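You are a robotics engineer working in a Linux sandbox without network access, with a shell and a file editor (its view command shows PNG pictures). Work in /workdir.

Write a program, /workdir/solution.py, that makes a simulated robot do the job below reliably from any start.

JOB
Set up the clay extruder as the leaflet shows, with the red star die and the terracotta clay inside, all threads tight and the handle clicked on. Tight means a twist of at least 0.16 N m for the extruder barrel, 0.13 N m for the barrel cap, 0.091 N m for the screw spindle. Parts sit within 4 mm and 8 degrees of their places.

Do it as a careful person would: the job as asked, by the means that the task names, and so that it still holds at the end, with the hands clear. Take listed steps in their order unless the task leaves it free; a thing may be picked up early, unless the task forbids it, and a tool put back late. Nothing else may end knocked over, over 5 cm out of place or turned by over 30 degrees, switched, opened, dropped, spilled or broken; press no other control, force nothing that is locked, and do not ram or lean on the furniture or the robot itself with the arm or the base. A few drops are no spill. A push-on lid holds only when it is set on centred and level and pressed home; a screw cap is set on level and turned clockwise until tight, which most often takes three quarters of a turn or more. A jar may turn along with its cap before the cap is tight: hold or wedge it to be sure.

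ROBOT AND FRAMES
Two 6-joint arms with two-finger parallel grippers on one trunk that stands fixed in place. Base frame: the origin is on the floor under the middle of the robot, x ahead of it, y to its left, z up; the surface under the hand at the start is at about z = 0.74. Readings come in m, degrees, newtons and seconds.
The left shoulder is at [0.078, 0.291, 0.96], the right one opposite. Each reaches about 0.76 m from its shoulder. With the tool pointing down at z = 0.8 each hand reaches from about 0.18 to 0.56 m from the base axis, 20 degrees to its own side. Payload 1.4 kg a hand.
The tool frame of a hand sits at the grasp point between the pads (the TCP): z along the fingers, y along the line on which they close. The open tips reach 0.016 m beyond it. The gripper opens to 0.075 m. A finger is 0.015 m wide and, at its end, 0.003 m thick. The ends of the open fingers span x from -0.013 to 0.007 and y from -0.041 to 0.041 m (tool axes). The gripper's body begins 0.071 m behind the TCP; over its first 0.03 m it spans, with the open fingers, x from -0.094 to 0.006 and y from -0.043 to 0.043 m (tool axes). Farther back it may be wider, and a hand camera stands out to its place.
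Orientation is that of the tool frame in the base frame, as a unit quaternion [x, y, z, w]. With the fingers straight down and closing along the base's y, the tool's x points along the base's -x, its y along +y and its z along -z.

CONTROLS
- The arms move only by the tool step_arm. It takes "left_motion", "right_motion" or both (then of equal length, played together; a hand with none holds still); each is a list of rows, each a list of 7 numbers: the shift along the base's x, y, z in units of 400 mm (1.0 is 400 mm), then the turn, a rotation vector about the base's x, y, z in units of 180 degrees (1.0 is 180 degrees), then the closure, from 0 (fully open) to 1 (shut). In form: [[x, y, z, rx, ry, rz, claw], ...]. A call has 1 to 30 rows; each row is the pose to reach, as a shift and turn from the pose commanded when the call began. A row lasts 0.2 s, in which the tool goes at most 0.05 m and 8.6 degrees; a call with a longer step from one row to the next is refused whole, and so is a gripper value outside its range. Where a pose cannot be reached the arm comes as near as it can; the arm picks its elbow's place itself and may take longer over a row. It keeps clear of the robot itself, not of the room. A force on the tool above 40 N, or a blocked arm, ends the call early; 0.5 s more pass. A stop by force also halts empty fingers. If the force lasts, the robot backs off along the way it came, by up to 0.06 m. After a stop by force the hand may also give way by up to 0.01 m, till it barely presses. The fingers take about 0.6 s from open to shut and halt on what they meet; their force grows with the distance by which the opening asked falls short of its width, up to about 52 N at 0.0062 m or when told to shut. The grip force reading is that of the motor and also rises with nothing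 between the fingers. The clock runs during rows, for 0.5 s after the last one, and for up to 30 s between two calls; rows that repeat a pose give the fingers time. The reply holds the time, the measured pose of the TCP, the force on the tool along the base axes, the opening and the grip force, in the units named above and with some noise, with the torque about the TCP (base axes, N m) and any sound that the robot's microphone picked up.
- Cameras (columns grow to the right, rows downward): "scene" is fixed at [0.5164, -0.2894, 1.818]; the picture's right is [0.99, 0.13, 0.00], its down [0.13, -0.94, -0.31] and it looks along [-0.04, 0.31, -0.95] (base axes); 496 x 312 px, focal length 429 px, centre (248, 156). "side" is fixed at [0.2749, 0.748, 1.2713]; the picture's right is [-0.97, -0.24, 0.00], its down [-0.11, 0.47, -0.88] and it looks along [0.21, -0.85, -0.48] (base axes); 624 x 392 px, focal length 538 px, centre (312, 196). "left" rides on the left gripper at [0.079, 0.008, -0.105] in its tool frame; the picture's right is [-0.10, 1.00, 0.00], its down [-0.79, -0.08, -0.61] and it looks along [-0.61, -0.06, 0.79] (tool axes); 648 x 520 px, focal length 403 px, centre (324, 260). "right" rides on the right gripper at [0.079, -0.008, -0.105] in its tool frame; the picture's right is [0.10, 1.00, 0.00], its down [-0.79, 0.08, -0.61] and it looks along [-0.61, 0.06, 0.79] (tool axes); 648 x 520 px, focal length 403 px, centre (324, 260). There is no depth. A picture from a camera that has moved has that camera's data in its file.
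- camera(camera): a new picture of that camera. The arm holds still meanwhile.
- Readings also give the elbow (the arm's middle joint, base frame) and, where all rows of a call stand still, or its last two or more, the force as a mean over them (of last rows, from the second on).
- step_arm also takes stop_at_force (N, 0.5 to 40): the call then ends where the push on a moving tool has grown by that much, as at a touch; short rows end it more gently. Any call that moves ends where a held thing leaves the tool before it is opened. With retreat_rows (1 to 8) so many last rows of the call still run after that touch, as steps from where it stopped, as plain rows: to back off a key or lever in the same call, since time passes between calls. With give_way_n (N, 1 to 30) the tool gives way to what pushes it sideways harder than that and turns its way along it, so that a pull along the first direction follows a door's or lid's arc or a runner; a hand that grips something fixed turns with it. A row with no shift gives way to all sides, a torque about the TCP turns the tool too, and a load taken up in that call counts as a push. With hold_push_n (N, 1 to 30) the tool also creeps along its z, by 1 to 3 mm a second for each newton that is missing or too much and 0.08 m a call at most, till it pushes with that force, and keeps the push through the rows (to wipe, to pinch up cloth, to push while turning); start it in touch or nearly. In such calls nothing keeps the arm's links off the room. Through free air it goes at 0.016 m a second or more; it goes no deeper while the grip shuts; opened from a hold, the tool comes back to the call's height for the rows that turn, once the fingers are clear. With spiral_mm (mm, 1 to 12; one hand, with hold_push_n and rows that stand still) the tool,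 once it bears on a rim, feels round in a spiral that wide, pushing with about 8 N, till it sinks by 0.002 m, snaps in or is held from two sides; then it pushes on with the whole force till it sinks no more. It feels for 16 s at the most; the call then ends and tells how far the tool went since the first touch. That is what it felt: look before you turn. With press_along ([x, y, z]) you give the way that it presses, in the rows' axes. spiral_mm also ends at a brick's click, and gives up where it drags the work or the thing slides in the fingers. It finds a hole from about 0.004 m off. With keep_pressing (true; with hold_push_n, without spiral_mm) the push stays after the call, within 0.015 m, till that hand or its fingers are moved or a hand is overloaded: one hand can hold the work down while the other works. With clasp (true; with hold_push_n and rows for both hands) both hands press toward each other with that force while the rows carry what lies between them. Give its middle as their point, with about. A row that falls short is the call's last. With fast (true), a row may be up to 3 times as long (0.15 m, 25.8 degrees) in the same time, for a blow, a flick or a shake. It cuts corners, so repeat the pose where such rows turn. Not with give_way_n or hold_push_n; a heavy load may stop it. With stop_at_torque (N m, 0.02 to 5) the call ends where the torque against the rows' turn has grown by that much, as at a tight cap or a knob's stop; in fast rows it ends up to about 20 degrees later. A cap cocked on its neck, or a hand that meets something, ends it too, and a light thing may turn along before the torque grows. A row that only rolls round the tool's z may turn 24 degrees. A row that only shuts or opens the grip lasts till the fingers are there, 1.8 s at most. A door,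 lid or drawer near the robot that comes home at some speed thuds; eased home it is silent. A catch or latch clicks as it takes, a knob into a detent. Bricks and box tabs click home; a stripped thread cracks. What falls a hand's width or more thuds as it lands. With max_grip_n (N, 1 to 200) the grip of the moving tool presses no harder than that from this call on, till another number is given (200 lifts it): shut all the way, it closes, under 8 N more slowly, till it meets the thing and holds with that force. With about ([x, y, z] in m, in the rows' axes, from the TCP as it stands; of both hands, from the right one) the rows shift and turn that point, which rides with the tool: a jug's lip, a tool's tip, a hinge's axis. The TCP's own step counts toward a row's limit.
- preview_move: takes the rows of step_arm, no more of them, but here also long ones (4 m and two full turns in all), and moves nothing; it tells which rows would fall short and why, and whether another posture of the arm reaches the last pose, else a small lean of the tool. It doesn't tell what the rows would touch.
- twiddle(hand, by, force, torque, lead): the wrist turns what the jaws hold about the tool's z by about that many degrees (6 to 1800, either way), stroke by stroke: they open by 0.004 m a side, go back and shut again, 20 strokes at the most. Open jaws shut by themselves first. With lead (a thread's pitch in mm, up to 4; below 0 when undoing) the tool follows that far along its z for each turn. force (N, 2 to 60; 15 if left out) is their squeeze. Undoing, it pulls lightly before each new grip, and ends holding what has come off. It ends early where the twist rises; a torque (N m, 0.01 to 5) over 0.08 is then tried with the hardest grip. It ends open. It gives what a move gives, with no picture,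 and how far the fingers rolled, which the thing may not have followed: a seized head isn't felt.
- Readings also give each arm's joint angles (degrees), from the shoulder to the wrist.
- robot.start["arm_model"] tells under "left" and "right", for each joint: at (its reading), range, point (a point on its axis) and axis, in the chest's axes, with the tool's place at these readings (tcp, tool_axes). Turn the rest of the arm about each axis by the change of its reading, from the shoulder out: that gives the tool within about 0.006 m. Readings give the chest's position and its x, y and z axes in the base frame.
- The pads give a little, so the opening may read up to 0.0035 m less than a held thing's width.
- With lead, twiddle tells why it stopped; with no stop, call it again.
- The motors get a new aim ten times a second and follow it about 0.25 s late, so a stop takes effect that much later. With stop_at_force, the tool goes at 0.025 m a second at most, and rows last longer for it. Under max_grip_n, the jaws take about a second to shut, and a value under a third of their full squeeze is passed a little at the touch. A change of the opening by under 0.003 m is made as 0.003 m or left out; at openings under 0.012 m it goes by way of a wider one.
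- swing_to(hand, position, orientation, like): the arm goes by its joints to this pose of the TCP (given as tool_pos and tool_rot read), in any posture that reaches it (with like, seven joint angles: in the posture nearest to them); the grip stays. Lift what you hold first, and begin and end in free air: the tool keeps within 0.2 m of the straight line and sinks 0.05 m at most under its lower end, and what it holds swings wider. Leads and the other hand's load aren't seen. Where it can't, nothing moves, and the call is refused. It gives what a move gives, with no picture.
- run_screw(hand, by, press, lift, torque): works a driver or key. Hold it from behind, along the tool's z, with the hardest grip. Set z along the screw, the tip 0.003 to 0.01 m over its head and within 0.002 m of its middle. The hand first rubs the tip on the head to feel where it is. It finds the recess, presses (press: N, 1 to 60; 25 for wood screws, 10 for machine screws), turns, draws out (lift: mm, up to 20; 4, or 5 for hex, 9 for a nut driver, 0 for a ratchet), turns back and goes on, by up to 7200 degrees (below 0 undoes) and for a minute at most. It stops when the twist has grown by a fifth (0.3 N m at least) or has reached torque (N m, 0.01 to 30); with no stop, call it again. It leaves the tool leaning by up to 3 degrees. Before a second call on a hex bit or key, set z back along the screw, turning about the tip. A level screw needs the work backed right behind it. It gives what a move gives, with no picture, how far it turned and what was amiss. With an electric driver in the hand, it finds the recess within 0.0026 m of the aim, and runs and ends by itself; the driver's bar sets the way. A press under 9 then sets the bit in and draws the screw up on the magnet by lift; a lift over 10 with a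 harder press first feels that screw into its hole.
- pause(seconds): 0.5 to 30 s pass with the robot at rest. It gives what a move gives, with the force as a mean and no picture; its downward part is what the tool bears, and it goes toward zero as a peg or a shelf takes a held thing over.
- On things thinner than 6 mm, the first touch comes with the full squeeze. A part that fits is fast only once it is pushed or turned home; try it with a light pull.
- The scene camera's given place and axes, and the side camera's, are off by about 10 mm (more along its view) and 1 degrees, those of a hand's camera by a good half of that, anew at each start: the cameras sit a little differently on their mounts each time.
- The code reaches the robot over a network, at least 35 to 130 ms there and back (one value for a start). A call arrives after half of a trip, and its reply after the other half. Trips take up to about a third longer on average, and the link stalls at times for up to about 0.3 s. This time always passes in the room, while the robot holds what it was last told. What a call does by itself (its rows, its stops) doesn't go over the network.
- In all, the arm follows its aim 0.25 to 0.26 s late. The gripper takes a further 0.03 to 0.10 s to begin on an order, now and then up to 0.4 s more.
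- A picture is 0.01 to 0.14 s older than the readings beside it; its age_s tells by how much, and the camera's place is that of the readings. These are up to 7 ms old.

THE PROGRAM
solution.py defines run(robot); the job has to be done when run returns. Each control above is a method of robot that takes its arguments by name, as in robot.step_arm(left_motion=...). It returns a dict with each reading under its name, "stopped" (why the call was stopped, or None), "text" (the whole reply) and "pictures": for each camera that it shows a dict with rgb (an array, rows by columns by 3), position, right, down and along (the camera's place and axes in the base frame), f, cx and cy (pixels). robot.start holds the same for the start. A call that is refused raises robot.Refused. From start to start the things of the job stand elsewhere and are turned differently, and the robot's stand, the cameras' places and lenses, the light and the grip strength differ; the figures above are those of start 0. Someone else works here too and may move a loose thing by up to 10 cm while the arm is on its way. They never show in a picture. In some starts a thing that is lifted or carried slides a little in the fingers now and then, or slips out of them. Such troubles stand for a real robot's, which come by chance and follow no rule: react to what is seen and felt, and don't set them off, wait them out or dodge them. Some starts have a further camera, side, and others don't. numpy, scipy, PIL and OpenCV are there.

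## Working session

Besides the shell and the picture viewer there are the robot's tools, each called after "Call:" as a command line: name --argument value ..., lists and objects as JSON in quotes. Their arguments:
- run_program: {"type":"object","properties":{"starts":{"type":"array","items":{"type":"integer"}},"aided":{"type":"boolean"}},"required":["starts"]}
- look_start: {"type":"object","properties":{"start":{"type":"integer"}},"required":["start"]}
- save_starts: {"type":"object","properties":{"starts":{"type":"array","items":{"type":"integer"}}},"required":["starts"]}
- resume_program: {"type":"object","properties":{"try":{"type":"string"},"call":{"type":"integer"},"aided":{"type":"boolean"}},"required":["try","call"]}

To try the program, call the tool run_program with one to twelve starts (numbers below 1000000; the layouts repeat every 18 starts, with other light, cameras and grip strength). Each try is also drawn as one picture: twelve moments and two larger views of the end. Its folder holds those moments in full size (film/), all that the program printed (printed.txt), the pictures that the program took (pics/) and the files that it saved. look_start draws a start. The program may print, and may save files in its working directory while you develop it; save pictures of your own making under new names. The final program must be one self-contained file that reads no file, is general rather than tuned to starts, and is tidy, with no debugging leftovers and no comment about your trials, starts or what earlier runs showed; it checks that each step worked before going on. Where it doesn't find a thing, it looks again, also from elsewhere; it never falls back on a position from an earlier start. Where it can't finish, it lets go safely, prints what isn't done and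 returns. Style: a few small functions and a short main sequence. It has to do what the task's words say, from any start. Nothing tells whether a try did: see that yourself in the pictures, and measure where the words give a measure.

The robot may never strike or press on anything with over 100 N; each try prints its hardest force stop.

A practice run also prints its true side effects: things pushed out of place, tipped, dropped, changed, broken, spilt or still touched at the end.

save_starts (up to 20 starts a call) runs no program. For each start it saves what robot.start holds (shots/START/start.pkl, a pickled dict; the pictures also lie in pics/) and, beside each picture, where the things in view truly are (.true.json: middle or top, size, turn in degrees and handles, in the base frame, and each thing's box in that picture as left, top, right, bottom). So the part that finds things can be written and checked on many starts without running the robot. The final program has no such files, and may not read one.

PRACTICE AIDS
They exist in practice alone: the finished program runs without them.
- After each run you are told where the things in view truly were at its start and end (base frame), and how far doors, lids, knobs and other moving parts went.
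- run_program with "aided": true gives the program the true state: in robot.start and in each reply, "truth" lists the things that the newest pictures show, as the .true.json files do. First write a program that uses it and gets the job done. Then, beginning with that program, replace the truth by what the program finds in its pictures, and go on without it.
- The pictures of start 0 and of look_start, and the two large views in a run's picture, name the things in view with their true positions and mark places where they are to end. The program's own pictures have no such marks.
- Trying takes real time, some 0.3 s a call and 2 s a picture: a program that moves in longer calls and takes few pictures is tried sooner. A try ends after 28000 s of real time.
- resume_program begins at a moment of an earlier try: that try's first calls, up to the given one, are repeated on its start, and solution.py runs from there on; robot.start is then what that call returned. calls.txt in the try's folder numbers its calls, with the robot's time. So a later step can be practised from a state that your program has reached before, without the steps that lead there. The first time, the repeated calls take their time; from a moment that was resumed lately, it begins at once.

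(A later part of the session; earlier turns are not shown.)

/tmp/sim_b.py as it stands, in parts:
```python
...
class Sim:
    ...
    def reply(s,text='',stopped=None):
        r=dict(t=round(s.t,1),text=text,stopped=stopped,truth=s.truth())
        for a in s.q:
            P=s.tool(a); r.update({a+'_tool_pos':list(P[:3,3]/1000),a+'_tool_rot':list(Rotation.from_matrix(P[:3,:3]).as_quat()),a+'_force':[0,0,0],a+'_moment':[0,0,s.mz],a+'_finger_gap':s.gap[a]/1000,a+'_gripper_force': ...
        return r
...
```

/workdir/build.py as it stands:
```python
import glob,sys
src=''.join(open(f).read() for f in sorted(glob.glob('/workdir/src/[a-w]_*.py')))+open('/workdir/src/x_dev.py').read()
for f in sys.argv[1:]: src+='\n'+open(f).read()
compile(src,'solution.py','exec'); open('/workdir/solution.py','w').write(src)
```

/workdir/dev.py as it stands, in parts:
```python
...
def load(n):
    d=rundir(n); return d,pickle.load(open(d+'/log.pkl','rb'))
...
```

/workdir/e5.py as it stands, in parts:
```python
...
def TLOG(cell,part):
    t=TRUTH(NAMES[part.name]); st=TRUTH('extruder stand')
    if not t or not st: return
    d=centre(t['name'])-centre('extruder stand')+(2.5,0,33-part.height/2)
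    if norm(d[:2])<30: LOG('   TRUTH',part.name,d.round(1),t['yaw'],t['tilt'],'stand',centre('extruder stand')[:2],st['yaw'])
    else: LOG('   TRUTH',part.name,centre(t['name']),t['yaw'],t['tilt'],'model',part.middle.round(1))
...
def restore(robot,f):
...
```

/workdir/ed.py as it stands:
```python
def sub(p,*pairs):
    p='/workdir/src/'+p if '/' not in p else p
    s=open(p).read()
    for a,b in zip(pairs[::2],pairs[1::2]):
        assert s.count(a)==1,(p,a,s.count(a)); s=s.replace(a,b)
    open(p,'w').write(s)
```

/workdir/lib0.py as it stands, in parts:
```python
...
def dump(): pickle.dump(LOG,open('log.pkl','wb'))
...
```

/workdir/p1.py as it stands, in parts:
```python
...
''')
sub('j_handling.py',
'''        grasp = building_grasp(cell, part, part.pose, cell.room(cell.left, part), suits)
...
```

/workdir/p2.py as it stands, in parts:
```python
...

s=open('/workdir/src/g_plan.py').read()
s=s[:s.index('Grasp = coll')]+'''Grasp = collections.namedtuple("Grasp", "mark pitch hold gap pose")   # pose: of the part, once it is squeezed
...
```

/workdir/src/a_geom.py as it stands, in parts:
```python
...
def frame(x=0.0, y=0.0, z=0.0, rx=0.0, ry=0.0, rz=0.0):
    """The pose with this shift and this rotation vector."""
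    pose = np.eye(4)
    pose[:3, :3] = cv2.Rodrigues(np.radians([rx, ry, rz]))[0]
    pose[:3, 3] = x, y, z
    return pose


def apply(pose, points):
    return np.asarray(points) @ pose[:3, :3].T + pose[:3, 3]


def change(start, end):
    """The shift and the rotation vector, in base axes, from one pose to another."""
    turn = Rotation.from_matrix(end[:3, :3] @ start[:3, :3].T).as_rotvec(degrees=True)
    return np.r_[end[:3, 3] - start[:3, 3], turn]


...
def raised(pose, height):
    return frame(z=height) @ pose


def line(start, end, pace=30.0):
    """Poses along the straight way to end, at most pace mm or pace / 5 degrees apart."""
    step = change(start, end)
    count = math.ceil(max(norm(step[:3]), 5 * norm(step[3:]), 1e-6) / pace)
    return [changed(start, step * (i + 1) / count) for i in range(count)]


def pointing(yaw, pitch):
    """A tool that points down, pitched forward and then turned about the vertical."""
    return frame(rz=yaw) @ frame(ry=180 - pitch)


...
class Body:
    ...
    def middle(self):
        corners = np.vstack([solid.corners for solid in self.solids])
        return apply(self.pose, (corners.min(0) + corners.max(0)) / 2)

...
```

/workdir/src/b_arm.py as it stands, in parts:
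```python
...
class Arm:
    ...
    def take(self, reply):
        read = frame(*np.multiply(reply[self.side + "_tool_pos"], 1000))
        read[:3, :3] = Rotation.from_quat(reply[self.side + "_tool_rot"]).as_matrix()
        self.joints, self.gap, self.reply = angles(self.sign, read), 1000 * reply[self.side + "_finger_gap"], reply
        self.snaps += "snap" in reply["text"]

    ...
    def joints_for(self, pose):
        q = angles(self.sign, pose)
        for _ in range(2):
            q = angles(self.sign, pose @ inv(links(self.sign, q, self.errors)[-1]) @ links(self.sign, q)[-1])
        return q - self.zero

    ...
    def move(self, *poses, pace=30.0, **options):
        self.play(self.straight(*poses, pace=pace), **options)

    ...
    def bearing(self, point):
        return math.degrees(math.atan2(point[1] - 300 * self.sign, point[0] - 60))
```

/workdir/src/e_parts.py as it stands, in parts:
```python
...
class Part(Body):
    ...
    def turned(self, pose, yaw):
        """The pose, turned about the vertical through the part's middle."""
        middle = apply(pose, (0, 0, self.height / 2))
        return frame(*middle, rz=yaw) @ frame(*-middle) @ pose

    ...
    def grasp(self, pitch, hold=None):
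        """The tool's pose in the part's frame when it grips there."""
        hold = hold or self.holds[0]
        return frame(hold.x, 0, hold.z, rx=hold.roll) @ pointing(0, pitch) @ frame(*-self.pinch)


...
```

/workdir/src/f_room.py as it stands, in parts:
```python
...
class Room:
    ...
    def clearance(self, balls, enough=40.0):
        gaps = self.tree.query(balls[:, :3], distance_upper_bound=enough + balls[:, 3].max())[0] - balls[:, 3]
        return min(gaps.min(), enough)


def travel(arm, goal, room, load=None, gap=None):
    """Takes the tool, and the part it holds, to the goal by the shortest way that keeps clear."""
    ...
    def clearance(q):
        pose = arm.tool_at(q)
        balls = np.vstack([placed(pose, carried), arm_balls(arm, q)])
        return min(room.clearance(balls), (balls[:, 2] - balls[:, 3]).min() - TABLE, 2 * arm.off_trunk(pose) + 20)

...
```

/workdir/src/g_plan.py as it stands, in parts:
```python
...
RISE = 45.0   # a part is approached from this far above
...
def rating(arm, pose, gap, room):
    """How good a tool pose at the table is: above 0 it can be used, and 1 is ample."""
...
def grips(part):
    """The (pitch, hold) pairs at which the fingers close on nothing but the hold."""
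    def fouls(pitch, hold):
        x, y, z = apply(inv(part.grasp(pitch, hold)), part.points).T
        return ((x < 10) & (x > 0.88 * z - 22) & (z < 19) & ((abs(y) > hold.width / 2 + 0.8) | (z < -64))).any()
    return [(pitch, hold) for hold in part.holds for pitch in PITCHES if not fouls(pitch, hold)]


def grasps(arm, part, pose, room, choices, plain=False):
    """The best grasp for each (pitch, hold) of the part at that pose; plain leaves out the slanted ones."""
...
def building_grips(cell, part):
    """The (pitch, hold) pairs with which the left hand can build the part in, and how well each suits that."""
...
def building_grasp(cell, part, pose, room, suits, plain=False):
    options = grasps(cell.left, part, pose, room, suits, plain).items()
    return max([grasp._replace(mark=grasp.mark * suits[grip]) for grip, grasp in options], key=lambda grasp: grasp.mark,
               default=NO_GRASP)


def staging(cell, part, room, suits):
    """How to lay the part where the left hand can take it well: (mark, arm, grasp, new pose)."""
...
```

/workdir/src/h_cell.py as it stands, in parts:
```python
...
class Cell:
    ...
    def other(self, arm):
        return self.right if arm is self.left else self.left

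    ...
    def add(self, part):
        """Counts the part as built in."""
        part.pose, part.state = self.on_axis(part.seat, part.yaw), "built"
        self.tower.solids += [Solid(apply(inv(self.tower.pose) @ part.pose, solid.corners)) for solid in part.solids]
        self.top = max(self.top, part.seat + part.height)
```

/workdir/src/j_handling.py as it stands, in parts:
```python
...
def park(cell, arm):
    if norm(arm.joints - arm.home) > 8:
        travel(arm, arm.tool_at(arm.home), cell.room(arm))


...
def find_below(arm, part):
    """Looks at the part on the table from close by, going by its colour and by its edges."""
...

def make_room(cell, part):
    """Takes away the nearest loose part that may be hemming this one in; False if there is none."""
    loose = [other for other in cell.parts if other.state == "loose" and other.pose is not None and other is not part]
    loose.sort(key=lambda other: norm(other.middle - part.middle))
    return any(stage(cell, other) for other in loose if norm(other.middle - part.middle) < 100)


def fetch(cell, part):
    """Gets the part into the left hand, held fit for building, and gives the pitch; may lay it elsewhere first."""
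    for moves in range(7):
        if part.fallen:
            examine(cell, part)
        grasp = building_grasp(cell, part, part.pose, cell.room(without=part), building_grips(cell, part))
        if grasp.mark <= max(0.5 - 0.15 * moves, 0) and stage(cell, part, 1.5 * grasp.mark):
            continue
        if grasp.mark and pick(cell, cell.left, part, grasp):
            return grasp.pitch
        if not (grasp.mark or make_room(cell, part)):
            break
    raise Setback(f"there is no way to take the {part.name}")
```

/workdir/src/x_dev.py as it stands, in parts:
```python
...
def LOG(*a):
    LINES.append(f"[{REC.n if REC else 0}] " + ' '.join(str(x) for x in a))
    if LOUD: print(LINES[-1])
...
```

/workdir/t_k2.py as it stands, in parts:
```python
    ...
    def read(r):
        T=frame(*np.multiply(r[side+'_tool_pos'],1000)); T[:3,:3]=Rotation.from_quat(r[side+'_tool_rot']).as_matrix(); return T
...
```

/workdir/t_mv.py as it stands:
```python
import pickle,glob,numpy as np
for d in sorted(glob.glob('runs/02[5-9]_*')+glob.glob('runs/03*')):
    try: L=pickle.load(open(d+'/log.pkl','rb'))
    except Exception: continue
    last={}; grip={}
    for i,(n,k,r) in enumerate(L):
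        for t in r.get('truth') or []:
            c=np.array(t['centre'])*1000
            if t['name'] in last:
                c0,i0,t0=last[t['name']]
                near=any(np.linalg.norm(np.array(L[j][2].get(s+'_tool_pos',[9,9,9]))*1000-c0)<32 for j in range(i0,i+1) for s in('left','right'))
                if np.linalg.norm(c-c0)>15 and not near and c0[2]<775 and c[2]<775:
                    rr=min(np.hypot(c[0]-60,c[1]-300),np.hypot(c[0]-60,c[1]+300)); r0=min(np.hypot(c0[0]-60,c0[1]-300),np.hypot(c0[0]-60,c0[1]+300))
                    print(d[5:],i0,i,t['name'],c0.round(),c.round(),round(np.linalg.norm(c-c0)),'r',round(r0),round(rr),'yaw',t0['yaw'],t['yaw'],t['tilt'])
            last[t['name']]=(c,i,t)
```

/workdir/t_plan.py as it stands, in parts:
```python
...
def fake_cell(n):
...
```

```bash
cd /workdir; OMP_NUM_THREADS=1 python3 t_mv.py | cut -c1-170 & OMP_NUM_THREADS=1 python3 t_falls.py '03[0245]*' | cut -c1-170 > /tmp/falls.txt; wait; cat /tmp/falls.txt; cat t_plan.py
```

```text
027_start109 466 467 screw spindle [347. -33. 751.] [355.  -5. 754.] 29 r 392 417 yaw 71.0 -102.0 90
027_start109 493 494 screw spindle [355.  -2. 754.] [299.  14. 754.] 58 r 419 373 yaw -102.0 58.0 90
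028_start117 545 546 tee handle [387. -87. 752.] [445. -94. 752.] 58 r 390 437 yaw 127.0 125.0 0
028_start121 276 277 barrel cap [374. -27. 751.] [442. -62. 751.] 76 r 416 450 yaw -177.0 176.0 0
028_start122 58 59 star die [371. 181. 746.] [434. 209. 746.] 69 r 333 385 yaw -100.0 -107.0 0
028_start124 125 126 terracotta clay roll [548. 186. 765.] [588. 202. 750.] 46 r 501 537 yaw -104.0 -65.0 90
028_start124 125 126 extruder stand [509.  53. 773.] [523. 131. 773.] 79 r 512 493 yaw -87.0 -110.0 0
028_start125 58 59 star die [393. 163. 746.] [306. 155. 746.] 87 r 360 286 yaw -112.0 -110.0 0
030_start126 283 284 barrel cap [ 613. -207.  774.] [356. -76. 770.] 288 r 561 371 yaw -59.0 -41.0 2
030_start127 407 408 screw spindle [ 671. -123.  771.] [ 582. -149.  754.] 94 r 636 543 yaw -38.0 -62.0 90
030_start128 58 59 star die [484. 381. 746.] [400. 425. 746.] 95 r 432 362 yaw 152.0 174.0 0
030_start129 250 251 brass piston [668. -69. 751.] [716. -18. 751.] 70 r 650 714 yaw -170.0 -168.0 0
030_start130 260 261 barrel cap [ 373. -211.  751.] [ 312. -181.  751.] 68 r 325 279 yaw 73.0 75.0 0
030_start130 416 417 spindle block [543. -82. 755.] [497. -99. 755.] 49 r 530 481 yaw -93.0 -76.0 0
030_start133 58 59 star die [506. 229. 746.] [572. 221. 746.] 66 r 452 518 yaw 148.0 141.0 0
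030_start139 273 274 barrel cap [376. -28. 751.] [333. -98. 751.] 82 r 417 340 yaw -179.0 -179.0 0
030_start142 422 423 screw spindle [376.  37. 753.] [406.  19. 754.] 35 r 411 446 yaw -30.0 151.0 90
032_start143 366 367 barrel cap [340. 108. 751.] [425.  88. 751.] 87 r 340 422 yaw 170.0 179.0 0
032_start150 105 106 extruder barrel [525. 209. 761.] [544. 220. 759.] 22 r 474 491 yaw 42.0 -169.0 95
032_start150 105 106 screw spindle [569. 246. 753.] [587. 242. 754.] 18 r 512 530 yaw 72.0 -15.0 90
032_start150 150 151 screw spindle [587. 242. 754.] [622. 235. 754.] 36 r 530 566 yaw -15.0 167.0 90
032_start150 614 615 tee handle [ 440. -108.  752.] [470. -35. 752.] 79 r 426 488 yaw -50.0 -49.0 0
033_start159 64 65 star die [544. 413. 746.] [503. 377. 746.] 55 r 497 450 yaw 64.0 69.0 0
033_start159 137 138 extruder barrel [335. 247. 759.] [264. 197. 759.] 87 r 280 229 yaw -151.0 24.0 95
033_start159 362 363 terracotta clay roll [521. 351. 750.] [540. 396. 750.] 49 r 464 490 yaw 66.0 66.0 90
033_start159 943 944 tee handle [265.  33. 763.] [-110.  260.   11.] 870 r 337 175 yaw -114.0 129.0 90
033_start160 102 103 terracotta clay roll [548. 186. 765.] [548. 211. 765.] 25 r 501 496 yaw -104.0 -124.0 0
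033_start160 103 104 extruder barrel [565. 188. 759.] [570. 160. 759.] 28 r 517 529 yaw 123.0 104.0 95
033_start160 479 480 screw spindle [359.  -2. 753.] [289. -17. 754.] 72 r 422 364 yaw -130.0 -72.0 90
033_start160 559 560 barrel cap [ 470. -283.  760.] [ 500. -335.  759.] 60 r 410 441 yaw 114.0 -51.0 90
033_start162 450 451 screw spindle [ 430. -179.  753.] [449. -95. 754.] 86 r 389 440 yaw -119.0 12.0 90
033_start162 777 778 screw spindle [617. 328. 754.] [580. 339. 754.] 39 r 558 521 yaw 164.0 -16.0 90
033_start163 168 169 extruder barrel [395. 134. 759.] [296. 123. 759.] 100 r 374 295 yaw 27.0 -8.0 95
033_start163 323 324 terracotta clay roll [567. 159. 750.] [575. 187. 750.] 29 r 526 527 yaw -107.0 73.0 90
033_start163 355 356 brass piston [582. 216. 751.] [672. 226. 751.] 91 r 529 616 yaw 153.0 146.0 0
033_start163 451 452 brass piston [633. 185. 755.] [659. 212. 751.] 38 r 584 605 yaw 122.0 -112.0 90
033_start164 683 684 screw spindle [348. 334. 765.] [333. 353. 754.] 27 r 290 278 yaw -147.0 -141.0 90
034_start171 288 289 barrel cap [438.  68. 751.] [475.  10. 751.] 69 r 444 506 yaw -115.0 -117.0 0
034_start172 280 281 barrel cap [654.  -4. 751.] [642.  94. 751.] 99 r 664 617 yaw -69.0 -71.0 0
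034_start173 414 415 screw spindle [360. 130. 753.] [331. 146. 754.] 33 r 345 312 yaw 150.0 151.0 90
034_start176 101 102 extruder barrel [606. 425. 759.] [589. 425. 759.] 17 r 560 544 yaw -74.0 -126.0 94
035_start177 64 65 star die [544. 413. 746.] [587. 342. 746.] 83 r 497 529 yaw 64.0 74.0 0
035_start180 301 302 barrel cap [364. -72. 751.] [462. -68. 751.] 98 r 380 464 yaw -34.0 -33.0 0
035_start181 64 65 star die [ 502. -171.  746.] [ 572. -214.  746.] 82 r 460 519 yaw -18.0 -25.0 0
035_start183 64 65 star die [448.  16. 746.] [367.   9. 746.] 81 r 481 423 yaw -137.0 -162.0 0
035_start187 64 65 star die [506. 229. 746.] [416. 215. 746.] 91 r 452 366 yaw 148.0 151.0 0
030_start126 303 cap  tool-stand [-129. -110.] 70 rest-stand [-129. -161.] 11 tilt 180 moved 51
030_start127 408 spindle  tool-stand [ -43. -146.] 73 rest-stand [  19. -199.] 14 tilt 90 moved 81
030_start127 465 spindle  tool-stand [-222.  -66.] 58 rest-stand [-235.  -77.] 14 tilt 90 moved 17
032_start143 101 barrel  tool-stand [117. 199.] 73 rest-stand [135. 175.] 19 tilt 95 moved 30
032_start143 168 barrel  tool-stand [-178.  284.] 68 rest-stand [-160.  265.] 19 tilt 95 moved 27
032_start150 105 barrel  tool-stand [-65. 109.] 188 rest-stand [ 31. 120.] 19 tilt 95 moved 96
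032_start152 256 piston  tool-stand [-4. -1.] 262 rest-stand [-8. 93.] 11 tilt 90 moved 94
032_start153 433 spindle  tool-stand [-84. -22.] 221 rest-stand [-173.  174.] 14 tilt 90 moved 216
032_start153 478 spindle  tool-stand [-182.  153.] 56 rest-stand [-186.  174.] 14 tilt 90 moved 22
032_start154 248 piston  tool-stand [-223. -138.] 75 rest-stand [-213. -134.] 11 tilt 0 moved 11
032_start155 258 piston  tool-stand [-69. -43.] 212 rest-stand [-51. -82.] 11 tilt 90 moved 43
034_start169 235 piston  tool-stand [ -89. -164.] 75 rest-stand [ -90. -138.] 11 tilt 90 moved 26
035_start182 119 barrel  tool-stand [-196. -103.] 71 rest-stand [-197. -109.] 19 tilt 95 moved 6
035_start183 482 spindle  tool-stand [-194.   40.] 68 rest-stand [-145.   68.] 11 tilt 79 moved 57
035_start188 426 spindle  tool-stand [ -84. -125.] 157 rest-stand [ -81. -186.] 14 tilt 90 moved 61
from dev import *
import json,time
exec(open('e2.py').read().split('def setup')[0])
STANDS={**{k:(510,50) for k in(0,4,16)},1:(560,50),7:(510,100),2:(510,250),15:(510,250),**{k:(510,150) for k in(3,10,11,12,13,14)},5:(460,300),8:(460,300),6:(510,100),17:(510,100),9:(560,100)}
def truth_of(n):
    T={}
    for f in glob.glob(f'shots/{n}/pics/*.true.json'):
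        for t in json.load(open(f))['things']: T[t['name']]=t
    return T
def fake_cell(n):
    global TRUTH
    T=truth_of(n); TRUTH=T.get
    cell=Cell(Fake(start(n))); cell.tower.pose=frame(*STANDS[n%18],TABLE)
    for a in (cell.left,cell.right):
        a.home=a.joints_for(frame(270,400*a.sign,980)@pointing(10*a.sign,0)); a.joints=a.home
    for p in cell.parts: p.pose=true_pose(p) if NAMES[p.name] in T else None
    cl=[]
    for k,t in T.items():
        if k not in NAMES.values() and k!='extruder stand' and 'leaflet' not in k:
            h=np.array(t['size'])*500; cl.append(apply(frame(*centre(k),rz=t['yaw']),filling([box(-h,h)],6)))
    cell.clutter=np.vstack(cl); return cell
if __name__=='__main__':
  for n in map(int,sys.argv[1:]):
    cell=fake_cell(n); L,R=cell.left,cell.right; out=[]; t0=time.time()
    for part in cell.parts:
        if part.pose is None: out.append(part.name+'?'); continue
        suits=building_grips(cell,part); g=building_grasp(cell,part,part.pose,cell.room(None,part),suits)
        s=f"{part.name[:3]} {g.mark:.1f}@{g.pitch}"
        if g.mark<.6:
            m,arm,take,pose=staging(cell,part,cell.room(None,part),suits)
            s+=f" >{m:.1f}"+(f"{arm.side[0]}@{take.pitch}/h{part.holds.index(take.hold)}/g{take.gap:.0f} {apply(pose,(0,0,part.height/2))[:2].round().astype(int)}" if arm else '')
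        out.append(s); cell.add(part)
    print(n,' | '.join(out),round(time.time()-t0),'s',flush=True)
```

```bash
cd /workdir; cat > t_mc3.py <<'E'
"""moved parts: how often is there no grasp"""
from t_plan import *
seed=int(sys.argv[1]); rng=np.random.default_rng(seed); bad=[]; n=0; t0=time.time()
while time.time()-t0<float(sys.argv[2]):
    lay=int(rng.integers(18)); cell=fake_cell(lay); k=int(rng.choice(7,p=np.array([9,1,2,3,8,2,2])/27)); part=cell.parts[k]
    if any(p.pose is None for p in cell.parts): continue
    for p in cell.parts[:k]: cell.add(p)
    room=cell.room(None,part)
    a=rng.uniform(0,7); pose=part.turned(frame(*rng.uniform(55,100)*np.array([np.cos(a),np.sin(a)]))@part.pose,rng.uniform(-25,25))
    cl=room.clearance(np.c_[apply(pose,part.points),np.ones(len(part.points))])
    if cl<15: continue
    part.pose=pose; n+=1
    r=min(np.hypot(part.middle[0]-60,part.middle[1]-s) for s in(300,-300))
    if r<600 and cl>35 and part.middle[0]>290: continue
    def way():
        room=cell.room(None,part); suits=building_grips(cell,part); g=building_grasp(cell,part,part.pose,room,suits).mark
        return g if g>.1 else max(g,staging(cell,part,room,suits)[0])
    m=way()
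    if m==0: bad.append((lay,k,pose))
    if m<.05 or r>670: print(lay,part.name,(part.middle-cell.axis)[:2].round(),part.middle[:2].round(),'r',round(r),'clear',round(cl,1),round(m,3),flush=True)
print('cases',n,'none',len(bad)); pickle.dump(bad,open(f'/tmp/bad{seed}.pkl','wb'))
E
OMP_NUM_THREADS=1 python3 t_mc3.py 1 400 > /tmp/a1.txt & OMP_NUM_THREADS=1 python3 t_mc3.py 2 400 > /tmp/a2.txt; wait; cat /tmp/a1.txt /tmp/a2.txt | sort -k1,1 -s | awk '{print}' | sed -E 's/ +/ /g' | sort -t'r' -k2 | head -100
```

```text
cases 595 none 28
cases 644 none 27
17 spindle [120. -68.] [630. 32.] r 630 clear 34.5 0.02
13 handle [175. -87.] [685. 63.] r 669 clear 40.0 0
6 clay [ 181. -175.] [691. -75.] r 670 clear 40.0 0.978
10 cap [ 181. -219.] [691. -69.] r 672 clear 40.0 0.306
10 cap [183. -82.] [693. 68.] r 674 clear 40.0 0.301
13 cap [ 176. -199.] [686. -49.] r 675 clear 40.0 0.205
3 piston [ 165. -129.] [675. 21.] r 675 clear 40.0 0.223
2 cap [ 157. -246.] [667. 4.] r 675 clear 40.0 0.441
2 cap [ 157. -254.] [667. -4.] r 675 clear 40.0 0.442
7 clay [161. -89.] [671. 11.] r 675 clear 40.0 0.673
1 clay [127. 1.] [687. 51.] r 675 clear 40.0 0.92
12 spindle [216. 33.] [726. 183.] r 676 clear 40.0 0
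12 handle [ 171. -182.] [681. -32.] r 676 clear 40.0 0.064
3 piston [ 172. -121.] [682. 29.] r 678 clear 40.0 0.114
14 piston [ 194. -234.] [704. -84.] r 679 clear 40.0 0.665
16 cap [ 222. -235.] [ 732. -185.] r 682 clear 40.0 0.205
6 piston [ 183. -148.] [693. -48.] r 682 clear 40.0 0.607
10 cap [189. -95.] [699. 55.] r 684 clear 40.0 0.153
16 cap [ 225. -240.] [ 735. -190.] r 684 clear 40.0 0.205
14 piston [ 208. -260.] [ 718. -110.] r 684 clear 40.0 0.52
12 spindle [218. 1.] [728. 151.] r 685 clear 40.0 0
4 spindle [179. -74.] [689. -24.] r 686 clear 40.0 0
3 piston [ 172. -143.] [682. 7.] r 688 clear 40.0 0.177
17 spindle [212. 11.] [722. 111.] r 689 clear 40.0 0.261
2 piston [ 213. -139.] [723. 111.] r 689 clear 40.0 0.285
10 cap [202. -80.] [712. 70.] r 691 clear 40.0 0.004
16 cap [ 200. -117.] [710. -67.] r 691 clear 40.0 0.069
16 cap [ 232. -237.] [ 742. -187.] r 691 clear 40.0 0.12
2 cap [ 185. -230.] [695. 20.] r 694 clear 40.0 0.014
1 clay [174. 86.] [734. 136.] r 694 clear 40.0 0.676
10 cap [ 198. -194.] [708. -44.] r 696 clear 40.0 0
2 piston [242. -31.] [752. 219.] r 697 clear 40.0 0.076
17 spindle [186. -90.] [696. 10.] r 699 clear 40.0 0
2 cap [ 222. -359.] [ 732. -109.] r 699 clear 40.0 0
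9 spindle [193. 101.] [753. 201.] r 700 clear 40.0 0
6 piston [205. -45.] [715. 55.] r 700 clear 40.0 0.076
17 spindle [224. 8.] [734. 108.] r 701 clear 40.0 0
16 cap [ 224. -156.] [ 734. -106.] r 702 clear 40.0 0
16 cap [ 238. -210.] [ 748. -160.] r 702 clear 40.0 0
14 piston [ 200. -185.] [710. -35.] r 702 clear 40.0 0.006
14 piston [ 203. -193.] [713. -43.] r 702 clear 40.0 0.006
16 cap [ 225. -153.] [ 735. -103.] r 703 clear 40.0 0
17 spindle [207. -54.] [717. 46.] r 704 clear 40.0 0
2 piston [251. -21.] [761. 229.] r 704 clear 40.0 0.076
16 cap [ 231. -169.] [ 741. -119.] r 705 clear 40.0 0
10 cap [ 206. -110.] [716. 40.] r 706 clear 40.0 0
10 cap [ 208. -191.] [718. -41.] r 707 clear 40.0 0
13 handle [243. 8.] [753. 158.] r 707 clear 40.0 0
10 cap [ 207. -112.] [717. 38.] r 708 clear 40.0 0
10 clay [241. -4.] [751. 146.] r 708 clear 40.0 0.256
16 cap [ 228. -142.] [738. -92.] r 709 clear 40.0 0
16 cap [ 243. -198.] [ 753. -148.] r 709 clear 40.0 0
14 piston [ 208. -186.] [718. -36.] r 709 clear 40.0 0.006
15 handle [ 198. -240.] [708. 10.] r 710 clear 40.0 0
16 cap [ 250. -225.] [ 760. -175.] r 711 clear 40.0 0
16 cap [ 246. -201.] [ 756. -151.] r 712 clear 40.0 0
10 cap [ 202. -138.] [712. 12.] r 713 clear 40.0 0
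10 clay [229. -67.] [739. 83.] r 713 clear 40.0 0
10 cap [ 200. -148.] [710. 2.] r 715 clear 40.0 0
9 spindle [206. 88.] [766. 188.] r 715 clear 40.0 0
13 handle [254. 17.] [764. 167.] r 716 clear 40.0 0
2 cap [ 210. -273.] [720. -23.] r 716 clear 40.0 0
14 piston [ 228. -213.] [738. -63.] r 718 clear 40.0 0
13 handle [253. -10.] [763. 140.] r 720 clear 40.0 0
6 piston [221. -61.] [731. 39.] r 720 clear 40.0 0
10 cap [ 216. -172.] [726. -22.] r 722 clear 40.0 0
10 cap [ 217. -173.] [727. -23.] r 722 clear 40.0 0
16 cap [ 252. -174.] [ 762. -124.] r 724 clear 40.0 0
2 cap [ 247. -347.] [757. -97.] r 726 clear 40.0 0
2 piston [272. -45.] [782. 205.] r 728 clear 40.0 0
2 cap [ 227. -278.] [737. -28.] r 729 clear 40.0 0
17 spindle [236. -48.] [746. 52.] r 730 clear 40.0 0
1 spindle [ 208. -166.] [ 768. -116.] r 731 clear 40.0 0
2 piston [278. -28.] [788. 222.] r 732 clear 40.0 0
16 cap [ 259. -161.] [ 769. -111.] r 734 clear 40.0 0
2 piston [279. -35.] [789. 215.] r 734 clear 40.0 0
2 cap [ 254. -334.] [764. -84.] r 736 clear 40.0 0
2 piston [ 265. -131.] [775. 119.] r 737 clear 40.0 0
6 piston [232. -83.] [742. 17.] r 739 clear 40.0 0
16 cap [ 255. -124.] [765. -74.] r 740 clear 40.0 0
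16 cap [ 274. -186.] [ 784. -136.] r 743 clear 40.0 0
2 cap [ 244. -285.] [754. -35.] r 743 clear 40.0 0
2 cap [ 265. -330.] [775. -80.] r 748 clear 40.0 0
7 clay [250. -64.] [760. 36.] r 748 clear 40.0 0
10 cap [ 238. -150.] [748. -0.] r 750 clear 40.0 0
2 cap [ 249. -274.] [759. -24.] r 751 clear 40.0 0
2 piston [292. -92.] [802. 158.] r 756 clear 40.0 0
12 barrel [160. 281.] [670. 431.] r 624 clear 40.0 0.037
12 barrel [172. 292.] [682. 442.] r 638 clear 40.0 0
```

```bash
cd /workdir; ls runs/030_start129/; grep -n -E "CHECKPOINT|SETBACK|find piston" runs/030_start129/lines.txt | cut -c1-160 | head -20; cat m9.py; echo ----; cat m11.py
```

```text
calls.txt
cases.pkl
ck_barrel.pkl
ck_barrel_held.pkl
ck_clay.pkl
ck_clay_held.pkl
ck_die.pkl
ck_die_held.pkl
ck_survey278.pkl
ck_survey298.pkl
ck_survey318.pkl
ck_survey338.pkl
ck_survey358.pkl
ck_survey378.pkl
ck_survey398.pkl
ck_survey58.pkl
film
film.png
lines.txt
log.pkl
pics
printed.txt
solution.py
123:[58] find piston [(0.81, 669, -62)]
124:[58] CHECKPOINT survey58 58 t 91.8
143:[66] CHECKPOINT die_held 66 t 117.8
175:[85] CHECKPOINT die 85 t 148.0
222:[110] CHECKPOINT barrel_held 110 t 205.4
437:[217] CHECKPOINT barrel 217 t 435.0
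463:[229] CHECKPOINT clay_held 229 t 462.4
499:[249] CHECKPOINT clay 249 t 495.6
505:[252] SETBACK the piston is not where it was
559:[278] find piston [(0.75, 716, -11)]
560:[278] CHECKPOINT survey278 278 t 546.5
561:[278] SETBACK there is no way to take the piston
608:[298] find piston [(0.72, 714, -9)]
609:[298] CHECKPOINT survey298 298 t 584.2
610:[298] SETBACK there is no way to take the piston
659:[318] find piston [(0.74, 716, -10)]
660:[318] CHECKPOINT survey318 318 t 620.7
661:[318] SETBACK there is no way to take the piston
707:[338] find piston [(0.75, 717, -12)]
708:[338] CHECKPOINT survey338 338 t 656.6
def main(robot):
    cell=Cell(robot); rng=np.random.default_rng(1); out=[]
    for A in (cell.left,cell.right):
        A.play([A.home]); s=A.sign; st=links(s,A.aim)[-1]; n=0
        while n<(700 if s>0 else 200):
            x,y,z=rng.uniform(230,380),s*rng.uniform(-220,450),TABLE+rng.choice([12,30,60,120,200])
            P=frame(x,y,z,rz=A.bearing((x,y))+rng.uniform(-120,120))@frame(rx=rng.uniform(-15,15))@pointing(0,rng.uniform(-50,70))
            q=angles(s,P)
            if (q<JOINT_LOW+3).any() or (q>JOINT_HIGH-3).any() or q[2]<22 or norm(change(links(s,q)[-1],P))>.1: continue
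            n+=1; up=angles(s,frame(40,0,60)@P)
            way=list(np.linspace(A.aim,up,9)[1:])+[(up+q)/2,q]
            rows=[[*(change(st,links(s,k)[-1])/[400,400,400,180,180,180]).tolist(),0] for k in way]
            try: t=robot.preview_move(**{A.side+'_motion':rows})['text']
            except robot.Refused as e: t='REF '+str(e)
            out.append((s,q,t))
    pickle.dump(out,open('probe.pkl','wb'))
----
DROPS=('barrel','clay','piston','cap','spindle','handle')
def main(robot):
    global set_on
    rng=np.random.default_rng(int(abs(robot.start['left_tool_pos'][0])*1e6)); real=set_on; done=set()
    def dropping(cell,part,yaws):
        if part.name in done or part.name not in DROPS: return real(cell,part,yaws)
        done.add(part.name); L=cell.left; room=cell.room(L,part)
        d=L.pose[:2,3]-cell.axis[:2]; d*=rng.uniform(8,95)/norm(d)
        tool=frame(*d,rng.uniform(0,25))@over(cell,part,part.entry+22,yaws[1])@frame(rx=rng.uniform(-10,10),ry=rng.uniform(-10,10))
        travel(L,tool,room,part); LOG('DROP',part.name,d.round())
        L.grip(min(75,part.width+30)); L.move(raised(L.pose,20)); L.grip(0); raise Setback('dropped')
    set_on=dropping
    global survey
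    sv=survey; n=[0]
    def counted(cell,aside):
        last=[l.split('SETBACK')[1] for l in LINES if 'SETBACK' in l][-3:]
        if len(last)==3 and len(set(last))==1 and 'dropped' not in last[0]: raise SystemError('stuck')
        sv(cell,aside)
    survey=counted
    try: job(robot)
    except SystemError: print('stuck')
```

```bash
cd /workdir; cp -r src bak/src_0100; python3 - <<'E'
from ed import sub
s=open('src/g_plan.py').read().rstrip('\n')+'''


def dragging(cell, part, room):
    """How a fingertip on top of the part can draw it to where it can be gripped: (mark, arm, tool pose, shift)."""
    points, arms = apply(part.pose, part.points), (cell.left, cell.right)
    top, best = points[points[:, 2] > points[:, 2].max() - 1.5].mean(0), (0, None, None, None)
    tools = [(arm, frame(*top) @ pointing(arm.bearing(top) + yaw, pitch) @ frame(z=-9, rz=roll))
             for arm in arms for yaw in (0, -25, 25) for pitch in range(10, 76, 5) for roll in (0, -90, 90)]
    tools = [(mark, arm, tool) for arm, tool in tools for mark in [rating(arm, tool, 0, room)] if mark > 0]
    for way, length in itertools.product(range(0, 360, 30), (70, 120)) if tools else ():
        shift = frame(rz=way) @ frame(length) @ frame(rz=-way)
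        if min(room.clearance(np.c_[apply(pose, points), [1] * len(points)]) for pose in line(np.eye(4), shift, 20)) > 0:
            then = max((grasp.mark for arm in arms for grasp in grasps(arm, part, shift @ part.pose, room, grips(part), True).values()), default=0)
            for mark, arm, tool in tools:
                if min(mark, 0.5) * then > best[0]:
                    mark = min(mark, 0.5, *(rating(arm, pose @ tool, 0, room) for pose in line(np.eye(4), shift, 35))) * then
                    best = max(best, (mark, arm, tool, shift), key=lambda option: option[0])
    return best


'''
open('src/g_plan.py','w').write(s)
sub('j_handling.py','''def make_room(''','''def drag(cell, part):
    """Draws a part that no hand can grip into the open, by the shut fingertips; False if there is no way to."""
    mark, arm, tool, shift = dragging(cell, part, cell.room(without=part))
    if mark:
        LOG('DRAG', part.name, arm.side, round(mark, 2), arm.joints_for(tool).round(), shift[:2, 3].round())
        park(cell, cell.other(arm))
        planned = part.middle
        travel(arm, raised(tool, RISE), cell.room(arm), gap=0)
        find_below(arm, part)
        tool = frame(*(part.middle - planned) * (1, 1, 0)) @ tool
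        LOG('  predrag', (part.middle - planned).round(1))
        arm.move(raised(tool, 15))
        arm.move(tool, pace=6, free=False)
        LOG('  touched', change(tool, arm.pose).round(1), arm.reply[arm.side + '_force'])
        arm.move(shift @ tool, pace=5, free=False, push=3)
        LOG('  dragged', change(shift @ tool, arm.pose).round(1), arm.reply[arm.side + '_force'])
        arm.move(raised(arm.pose, RISE))
        part.pose, part.fallen = shift @ part.pose, True
    return bool(mark)


def make_room(''')
E
cat > t_d1.py <<'E'
from t_plan import *
n=ok=0
for f in sys.argv[1:]:
  for lay,k,pose in pickle.load(open(f,'rb')):
    cell=fake_cell(lay); part=cell.parts[k]; t0=time.time()
    for p in cell.parts[:k]: cell.add(p)
    part.pose=pose; room=cell.room(None,part); m,arm,tool,shift=dragging(cell,part,room); n+=1; ok+=m>0
    r=min(np.hypot(part.middle[0]-60,part.middle[1]-s) for s in(300,-300))
    print(lay,part.name,(part.middle-cell.axis)[:2].round(),'r',round(r),round(m,2),arm and (arm.side,arm.joints_for(tool).round(),round(np.degrees(np.arcsin(-tool[2,2]))),shift[:2,3].round()),round(time.time()-t0,1),'s',flush=True)
print(ok,n)
E
OMP_NUM_THREADS=1 python3 t_d1.py /tmp/bad1.pkl | sed -E 's/ +/ /g; s/array//g'
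```

```text
2 cap [ 254. -334.] r 736 0.5 ('right', ([ 21., 87., 42., -14., 94., -88.]), 25, ([-120., 0.])) 9.5 s
2 piston [278. -28.] r 732 0 None 0.3 s
10 cap [ 198. -194.] r 696 0.5 ('right', ([ 26., 79., 41., 15., 93., -87.]), 45, ([-70., 0.])) 11.6 s
9 spindle [206. 88.] r 715 0 None 2.5 s
15 handle [ 198. -240.] r 710 0.45 ('left', ([20., 81., 41., 8., 87., 87.]), 40, ([-120., 0.])) 5.0 s
16 cap [ 231. -169.] r 705 0.5 ('right', ([10., 79., 45., 6., 87., 87.]), 40, ([-120., 0.])) 10.1 s
16 cap [ 246. -201.] r 712 0.5 ('right', ([ 8., 80., 48., -3., 86., 87.]), 35, ([-104., 60.])) 9.7 s
16 cap [ 224. -156.] r 702 0.5 ('right', ([ 21., 78., 48., 5., 93., -87.]), 40, ([ -60., -104.])) 10.4 s
12 spindle [218. 1.] r 685 0 None 2.6 s
6 piston [232. -83.] r 739 0.14 ('right', ([ 28., 94., 27., -3., 115., 102.]), 25, ([ -60., -104.])) 6.4 s
2 piston [279. -35.] r 734 0 None 0.3 s
13 handle [243. 8.] r 707 0 None 4.6 s
2 cap [ 244. -285.] r 743 0.5 ('right', ([ 24., 88., 39., -9., 115., 103.]), 25, ([-104., -60.])) 9.9 s
2 cap [ 249. -274.] r 751 0.21 ('right', ([ 24., 93., 29., -4., 115., 102.]), 25, ([-104., -60.])) 9.5 s
10 cap [ 207. -112.] r 708 0.5 ('right', ([ 23., 88., 39., -12., 86., 88.]), 25, ([ -60., -104.])) 11.4 s
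17 spindle [186. -90.] r 699 0.2 ('left', ([14., 82., 40., 8., 62., 68.]), 35, ([ 0., 120.])) 4.0 s
10 clay [229. -67.] r 713 0.46 ('left', ([ 16., 76., 43., 13., 70., -108.]), 40, ([-35., 61.])) 6.6 s
1 spindle [ 208. -166.] r 731 0.27 ('right', ([ 18., 89., 36., -7., 115., 102.]), 25, ([-104., -60.])) 3.0 s
13 handle [254. 17.] r 716 0.04 ('left', ([ 6., 84., 34., 12., 87., 87.]), 40, ([-120., 0.])) 5.0 s
7 clay [250. -64.] r 748 0.07 ('left', ([16., 87., 35., -7., 86., 88.]), 25, ([-35., 61.])) 5.2 s
16 cap [ 238. -210.] r 702 0.5 ('right', ([ 16., 78., 48., 5., 93., -87.]), 40, ([-104., -60.])) 10.1 s
10 cap [ 202. -138.] r 713 0.5 ('left', ([ 28., 80., 48., -3., 94., -87.]), 35, ([ -60., -104.])) 11.9 s
16 cap [ 250. -225.] r 711 0.5 ('right', ([ 15., 82., 39., 9., 93., -87.]), 40, ([-104., -60.])) 9.7 s
17 spindle [224. 8.] r 701 0.5 ('left', ([12., 73., 52., 10., 87., 87.]), 45, ([-60., 104.])) 3.2 s
16 cap [ 243. -198.] r 709 0.5 ('right', ([ 17., 81., 41., 8., 93., -87.]), 40, ([ -60., -104.])) 9.8 s
16 cap [ 228. -142.] r 709 0.5 ('right', ([ 21., 81., 41., 8., 93., -87.]), 40, ([-104., -60.])) 10.4 s
10 cap [ 208. -191.] r 707 0.5 ('right', ([ 26., 80., 43., 7., 93., -87.]), 40, ([ -60., -104.])) 10.9 s
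2 cap [ 210. -273.] r 716 0.5 ('left', ([ 30., 86., 43., -14., 94., -88.]), 25, ([-120., 0.])) 10.8 s
23 28
```

```bash
cd /workdir; python3 - <<'E'
from ed import sub
sub('j_handling.py','''        if not (grasp.mark or make_room(cell, part)):''','''        if not (grasp.mark or make_room(cell, part) or drag(cell, part)):''')
E
cat > m12.py <<'E'
def main(robot):
    global LOUD
    LOUD=True
    cell=restore(robot,'/workdir/runs/030_start129/ck_survey278.pkl'); part=cell.parts[3]
    for a in (cell.left,cell.right): a.take(robot.start)
    TLOG(None,part)
    try: print('pitch',fetch(cell,part))
    except Setback as e: print('SETBACK',e)
E
python3 build.py e5.py m12.py; sed -n 276,281p runs/030_start129/calls.txt
```

```text
276 543.7 s step_arm
277 543.8 s camera
278 546.5 s step_arm
279 558.4 s step_arm
280 558.5 s camera
281 560.5 s step_arm
```

Call:
resume_program --try "030_start129" --call 278 --aided true

```text
start 129: the program ran to its end; ended at 687 s after 56 calls; force stops 0; side effects: ex piston is still touched; picture: runs/036_start129/film.png
truly, at the start (base frame, m): star die middle [0.448, 0.016, 0.746], turned -137.0 degrees; terracotta clay roll middle [0.639, 0.371, 0.765], turned 42.0 degrees; brass piston middle [0.668, -0.069, 0.751], turned -170.0 degrees; extruder barrel middle [0.366, 0.218, 0.759], turned 157.0 degrees; barrel cap middle [0.593, -0.054, 0.751], turned 162.0 degrees; screw spindle middle [0.544, 0.302, 0.753], turned 62.0 degrees; tee handle middle [0.395, -0.067, 0.752], turned -132.0 degrees; extruder stand middle [0.512, 0.15, 0.773], turned -90.0 degrees; square die middle [0.475, 0.33, 0.746], turned -70.0 degrees; strap die middle [0.475, 0.39, 0.746], turned -70.0 degrees; spindle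 block middle [0.55, 0.025, 0.755], turned -90.0 degrees; stamper channel middle [0.48, -0.441, 0.762], turned -86.0 degrees; letter e block middle [0.555, -0.41, 0.754], turned -90.0 degrees
truly, at the end (base frame, m): star die middle [0.51, 0.15, 0.808], turned -113.0 degrees; terracotta clay roll middle [0.509, 0.149, 0.84], turned 9.0 degrees; brass piston middle [0.327, 0.0, 0.793], turned -146.0 degrees; extruder barrel middle [0.51, 0.15, 0.845], turned -169.0 degrees; barrel cap middle [0.548, -0.124, 0.751], turned 162.0 degrees; screw spindle middle [0.544, 0.302, 0.753], turned 62.0 degrees; tee handle middle [0.395, -0.067, 0.752], turned -132.0 degrees; spindle block middle [0.55, 0.025, 0.755], turned -90.0 degrees; extruder stand middle [0.512, 0.15, 0.773], turned -90.0 degrees; stamper channel middle [0.48, -0.441, 0.762], turned -86.0 degrees; square die middle [0.475, 0.33, 0.746], turned -70.0 degrees; letter e block middle [0.555, -0.41, 0.754], turned -90.0 degrees; letter a block middle [0.555, -0.47, 0.754], turned 86.0 degrees; stamper cradle middle [0.495, -0.65, 0.755], turned -90.0 degrees; strap die middle [0.475, 0.39, 0.746], turned -70.0 degrees
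]
[41]   travel right 2 -5.0 [37, 37]
[42] right missed [-0.09  0.35 -0.07 -0.42  0.06  0.27] run [-3.8  9.  -9.   9.   9.   9. ]
[43]   travel right 1 -5.0 [37, 37]
[44] right missed [ 0.06 -0.47  0.59  0.42  0.25 -0.24] run [ 8.2 -6.5  9.  -9.   9.  -7.4]
[45]   travel right 1 -5.0 [37, 37]
[46] right missed [-0.03 -0.27 -0.09  0.88  0.06 -0.2 ] run [-2.2 -3.   5.2 -8.5 -9.  -9. ]
[47] confirm piston 0.79 0.91 [323.   4. 752.]
[47] confirm piston 0.72 0.96 [322.   4. 752.]
[47] confirm piston 0.83 0.96 [324.   2. 752.]
[47] confirm piston 0.79 0.89 [322.   4. 752.]
[47] confirm piston 0.72 0.93 [321.   4. 752.]
[47] confirm piston 0.82 0.95 [324.   2. 752.]
[47] confirm piston 0.79 0.91 [322.   4. 753.]
[47] confirm piston 0.72 0.95 [321.   4. 752.]
[47] confirm piston 0.82 0.91 [324.   2. 752.]
[47] confirm piston 0.79 0.91 [322.   4. 752.]
[47] confirm piston 0.72 0.95 [321.   4. 752.]
[47] confirm piston 0.82 0.93 [324.   2. 752.]
[47] find piston [(0.78, 322, 4, 1.0), (0.77, 324, 2, 1.0), (0.77, 323, 4, 1.0)]
[47] EXAMINED True [-0. -0.  1.]
[47]    TRUTH piston [327.  -2. 751.] -144.0 0 model [321.7   3.5 751.6]
[47] PICK piston left 0.99 25 Hold(x=0, z=17.5, width=21.4, twist=0, roll=0) 38 t 546.5
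[47]   travel right 1 -5.0 [37, 37]
[48] right missed [ 0.11  0.53 -0.24 -0.11 -0.18 -0.33] run [-9.  -9.  -1.   9.   7.1  5.4]
[48]   travel left 1 -3.3 [37, 35]
[49] left missed [-0.22  0.18 -0.24  0.22  0.23 -0.11] run [ 9.   9.   9.  -9.  -4.7  9. ]
[50] confirm piston 0.77 0.94 [322.  -1. 751.]
[50] confirm piston 0.77 0.92 [322.  -1. 752.]
[50]    TRUTH piston [327.  -2. 751.] -144.0 0 model [321.9  -0.8 751.5]
[50]   pregrasp [ 0.2 -4.3 -0.2 -0.   0.   0.7]
[51] left missed [ 0.18 -0.17  0.2  -0.16  0.07 -0.13] run [ 0.3  5.2  1.  -6.   0.8  1. ]
[51] settle [-0.88 -0.44 -0.95 -0.01 -0.09 -0.08] 1.37
[52] left missed [ 0.15  0.13 -0.33  0.2   0.    0.49] run [ 0.2  2.   0.9 -3.   0.1 -0.1]
[52] settle [-0.3  -1.77  0.18 -0.06  0.08  0.09] 1.81
[53] left missed [ 0.04 -0.01  0.05 -0.04  0.04 -0.1 ] run [ 0.   0.   0.  -0.3  0.   1.5]
[53] settle [-0.28 -0.09 -0.04  0.27 -0.11 -0.36] 0.55
[53]   miss [ 0.3  0.2  0.1 -0.5  0.2  1.2]
[54] left missed [-0.06 -0.08  0.17 -0.25 -0.06  0.07] run [0. 0. 0. 0. 0. 0.]
[54]   gap 20.9
[55] left missed [ 0.11 -0.35  0.04  0.01  0.09  0.28] run [ 0.1 -6.5 -2.9  9.  -0.  -1.1]
[56]   fit piston [0.9] [-0.6  0.3  0.5  1.5  1.2  0. ]
[56]    TRUTH piston [327.   0. 793.] -146.0 1 model [321.6   0.2 794.8]
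pitch 25
```

```bash
cd /workdir; grep -v -E " missed |confirm|settle" runs/036_start129/lines.txt | sed -E 's/np\.float64//g; s/  +/ /g; s/\[ /[/g' | cut -c1-170 | head -50; grep -A8 predrag runs/036_start129/lines.txt | cut -c1-150
```

```text
[0] TRUTH piston [716. -18. 751.] -168.0 0 model [715.7 -10.9 751.3]
[0] DRAG piston right 0.5 [24. 81. 44. 4. 109. 104.] [-60. -104.]
[0] travel right 2 -3.0 [37, -2]
[2] TRUTH piston [716. -18. 751.] -168.0 0 model [713.5 -15.1 750.2]
[2] predrag [-2.2 -4.3 -1.1]
[4] touched [1.4 0.1 4.1 0.2 -0.4 -0.1] [-15.2, -6.4, 4.2]
[5] dragged [-5. 1.7 -14.1 -0.2 0.9 0.8] [7.7, 4.4, -3.8]
[6] travel right 2 -1.2 [8, 35]
[8] travel right 1 -4.4 [37, 37]
[10] travel right 1 -3.0 [37, 29]
[12] find piston [(0.58, 705, -22, 0.0), (0.53, 707, -24, 0.0), (0.52, 701, -19, -0.0)]
[12] EXAMINED True [0.87 0.49 0. ]
[12] TRUTH piston [713. -23. 751.] -177.0 0 model [705.4 -21.8 751.5]
[12] DRAG piston right 0.5 [26. 81. 41. 9. 90. -90.] [-60. -104.]
[12] travel right 3 3.3 [29, 12]
[14] TRUTH piston [713. -23. 751.] -177.0 0 model [711.7 -23.4 751.4]
[14] predrag [6.4 -1.6 -0. ]
[16] touched [2.2 1.6 6.2 0.2 -0.8 0.2] [-13.2, -6.3, 3.5]
[17] dragged [4.8 8.4 4. 1.5 -2.3 1.3] [7.4, 4.3, -0.6]
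[18] travel right 2 -3.0 [9, 37]
[20] travel right 1 -5.0 [37, 37]
[22] travel right 1 -3.0 [37, 33]
[24] find piston [(0.79, 648, -116, 1.0), (0.57, 644, -113, 0.0), (0.57, 650, -118, 0.0)]
[24] EXAMINED True [-0. 0. 1.]
[24] TRUTH piston [651. -119. 751.] 175.0 0 model [648.1 -116.2 749.9]
[24] PICK piston right 1.0 40 Hold(x=0, z=17.5, width=21.4, twist=0, roll=0) 38 t 625.4
[24] travel right 1 -0.6 [34, 35]
[26] TRUTH piston [651. -119. 751.] 175.0 0 model [649.8 -118. 750.2]
[26] pregrasp [1.6 -1.9 0.3 -0. 0. -1.5]
[31] miss [0.8 0.2 1.9 -0.3 -0.2 0.7]
[32] gap 20.9
[34] fit piston [0.95] [-1.1 -0.2 -0.6 -0.4 1.4 -0. ]
[34] TRUTH piston [647. -121. 789.] 174.0 1 model [645.5 -119. 788. ]
[34] travel right 2 -3.0 [31, 37]
[36] fit piston [0.98] [0.2 0.2 0.1 0.8 -0.2 0. ]
[39] laid [0.9 2.5 -0.2 0.4 -0.5 0.6] [-3.4, -3.8, 3.4]
[41] travel right 2 -5.0 [37, 37]
[43] travel right 1 -5.0 [37, 37]
[45] travel right 1 -5.0 [37, 37]
[47] find piston [(0.78, 322, 4, 1.0), (0.77, 324, 2, 1.0), (0.77, 323, 4, 1.0)]
[47] EXAMINED True [-0. -0. 1.]
[47] TRUTH piston [327. -2. 751.] -144.0 0 model [321.7 3.5 751.6]
[47] PICK piston left 0.99 25 Hold(x=0, z=17.5, width=21.4, twist=0, roll=0) 38 t 546.5
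[47] travel right 1 -5.0 [37, 37]
[48] travel left 1 -3.3 [37, 35]
[50] TRUTH piston [327. -2. 751.] -144.0 0 model [321.9 -0.8 751.5]
[50] pregrasp [0.2 -4.3 -0.2 -0. 0. 0.7]
[53] miss [0.3 0.2 0.1 -0.5 0.2 1.2]
[54] gap 20.9
[56] fit piston [0.9] [-0.6 0.3 0.5 1.5 1.2 0. ]
[2]   predrag [-2.2 -4.3 -1.1]
[3] right missed [ 0.04  0.24 -0.04 -0.34  0.15 -0.01] run [-0.4  2.5  1.3 -4.1  0.3 -0.3]
[4] right missed [ 0.03  0.32 -0.09  0.24 -0.04 -0.06] run [ 0.   2.5 -1.2 -1.5  0.2 -0. ]
[4]   touched [ 1.4  0.1  4.1  0.2 -0.4 -0.1] [-15.2, -6.4, 4.2]
[5] right missed [-0.13 -1.56 -0.1   0.85  0.56  0.37] run [-8.3 -9.   9.  -9.  -6.7 -5.3]
[5]   dragged [ -5.    1.7 -14.1  -0.2   0.9   0.8] [7.7, 4.4, -3.8]
[6] right missed [ 0.13 -0.25  0.19  0.07 -0.16 -0.07] run [ 0.  -7.3  1.9  5.4  0.   0. ]
[6]   travel right 2 -1.2 [8, 35]
[7] right missed [ 0.22  0.62 -0.52  0.53  0.31  0.02] run [ 9.  9. -9.  9.  9. -9.]
--
[14]   predrag [ 6.4 -1.6 -0. ]
[15] right missed [-0.02  0.16 -0.06 -0.36 -0.11 -0.08] run [-0.5  5.6 -6.2  0.  -0.  -0. ]
[16] right missed [-0.02  0.35  0.12  0.32  0.08  0.23] run [-0.   2.5 -1.3 -1.4 -0.1 -0.1]
[16]   touched [ 2.2  1.6  6.2  0.2 -0.8  0.2] [-13.2, -6.3, 3.5]
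[17] right missed [-0.27 -0.66  0.05  3.29  1.21  0.17] run [-7.8 -9.   9.  -9.  -5.9 -4.8]
[17]   dragged [ 4.8  8.4  4.   1.5 -2.3  1.3] [7.4, 4.3, -0.6]
[18] right missed [ 0.12 -0.14 -0.17 -0.08 -0.03  0.12] run [ 0.  -6.8  1.   5.7  0.   0. ]
[18]   travel right 2 -3.0 [9, 37]
[19] right missed [ 0.14  0.36  0.06 -0.02 -0.16  0.19] run [ 6.8  9.  -9.   9.   9.   9. ]
```

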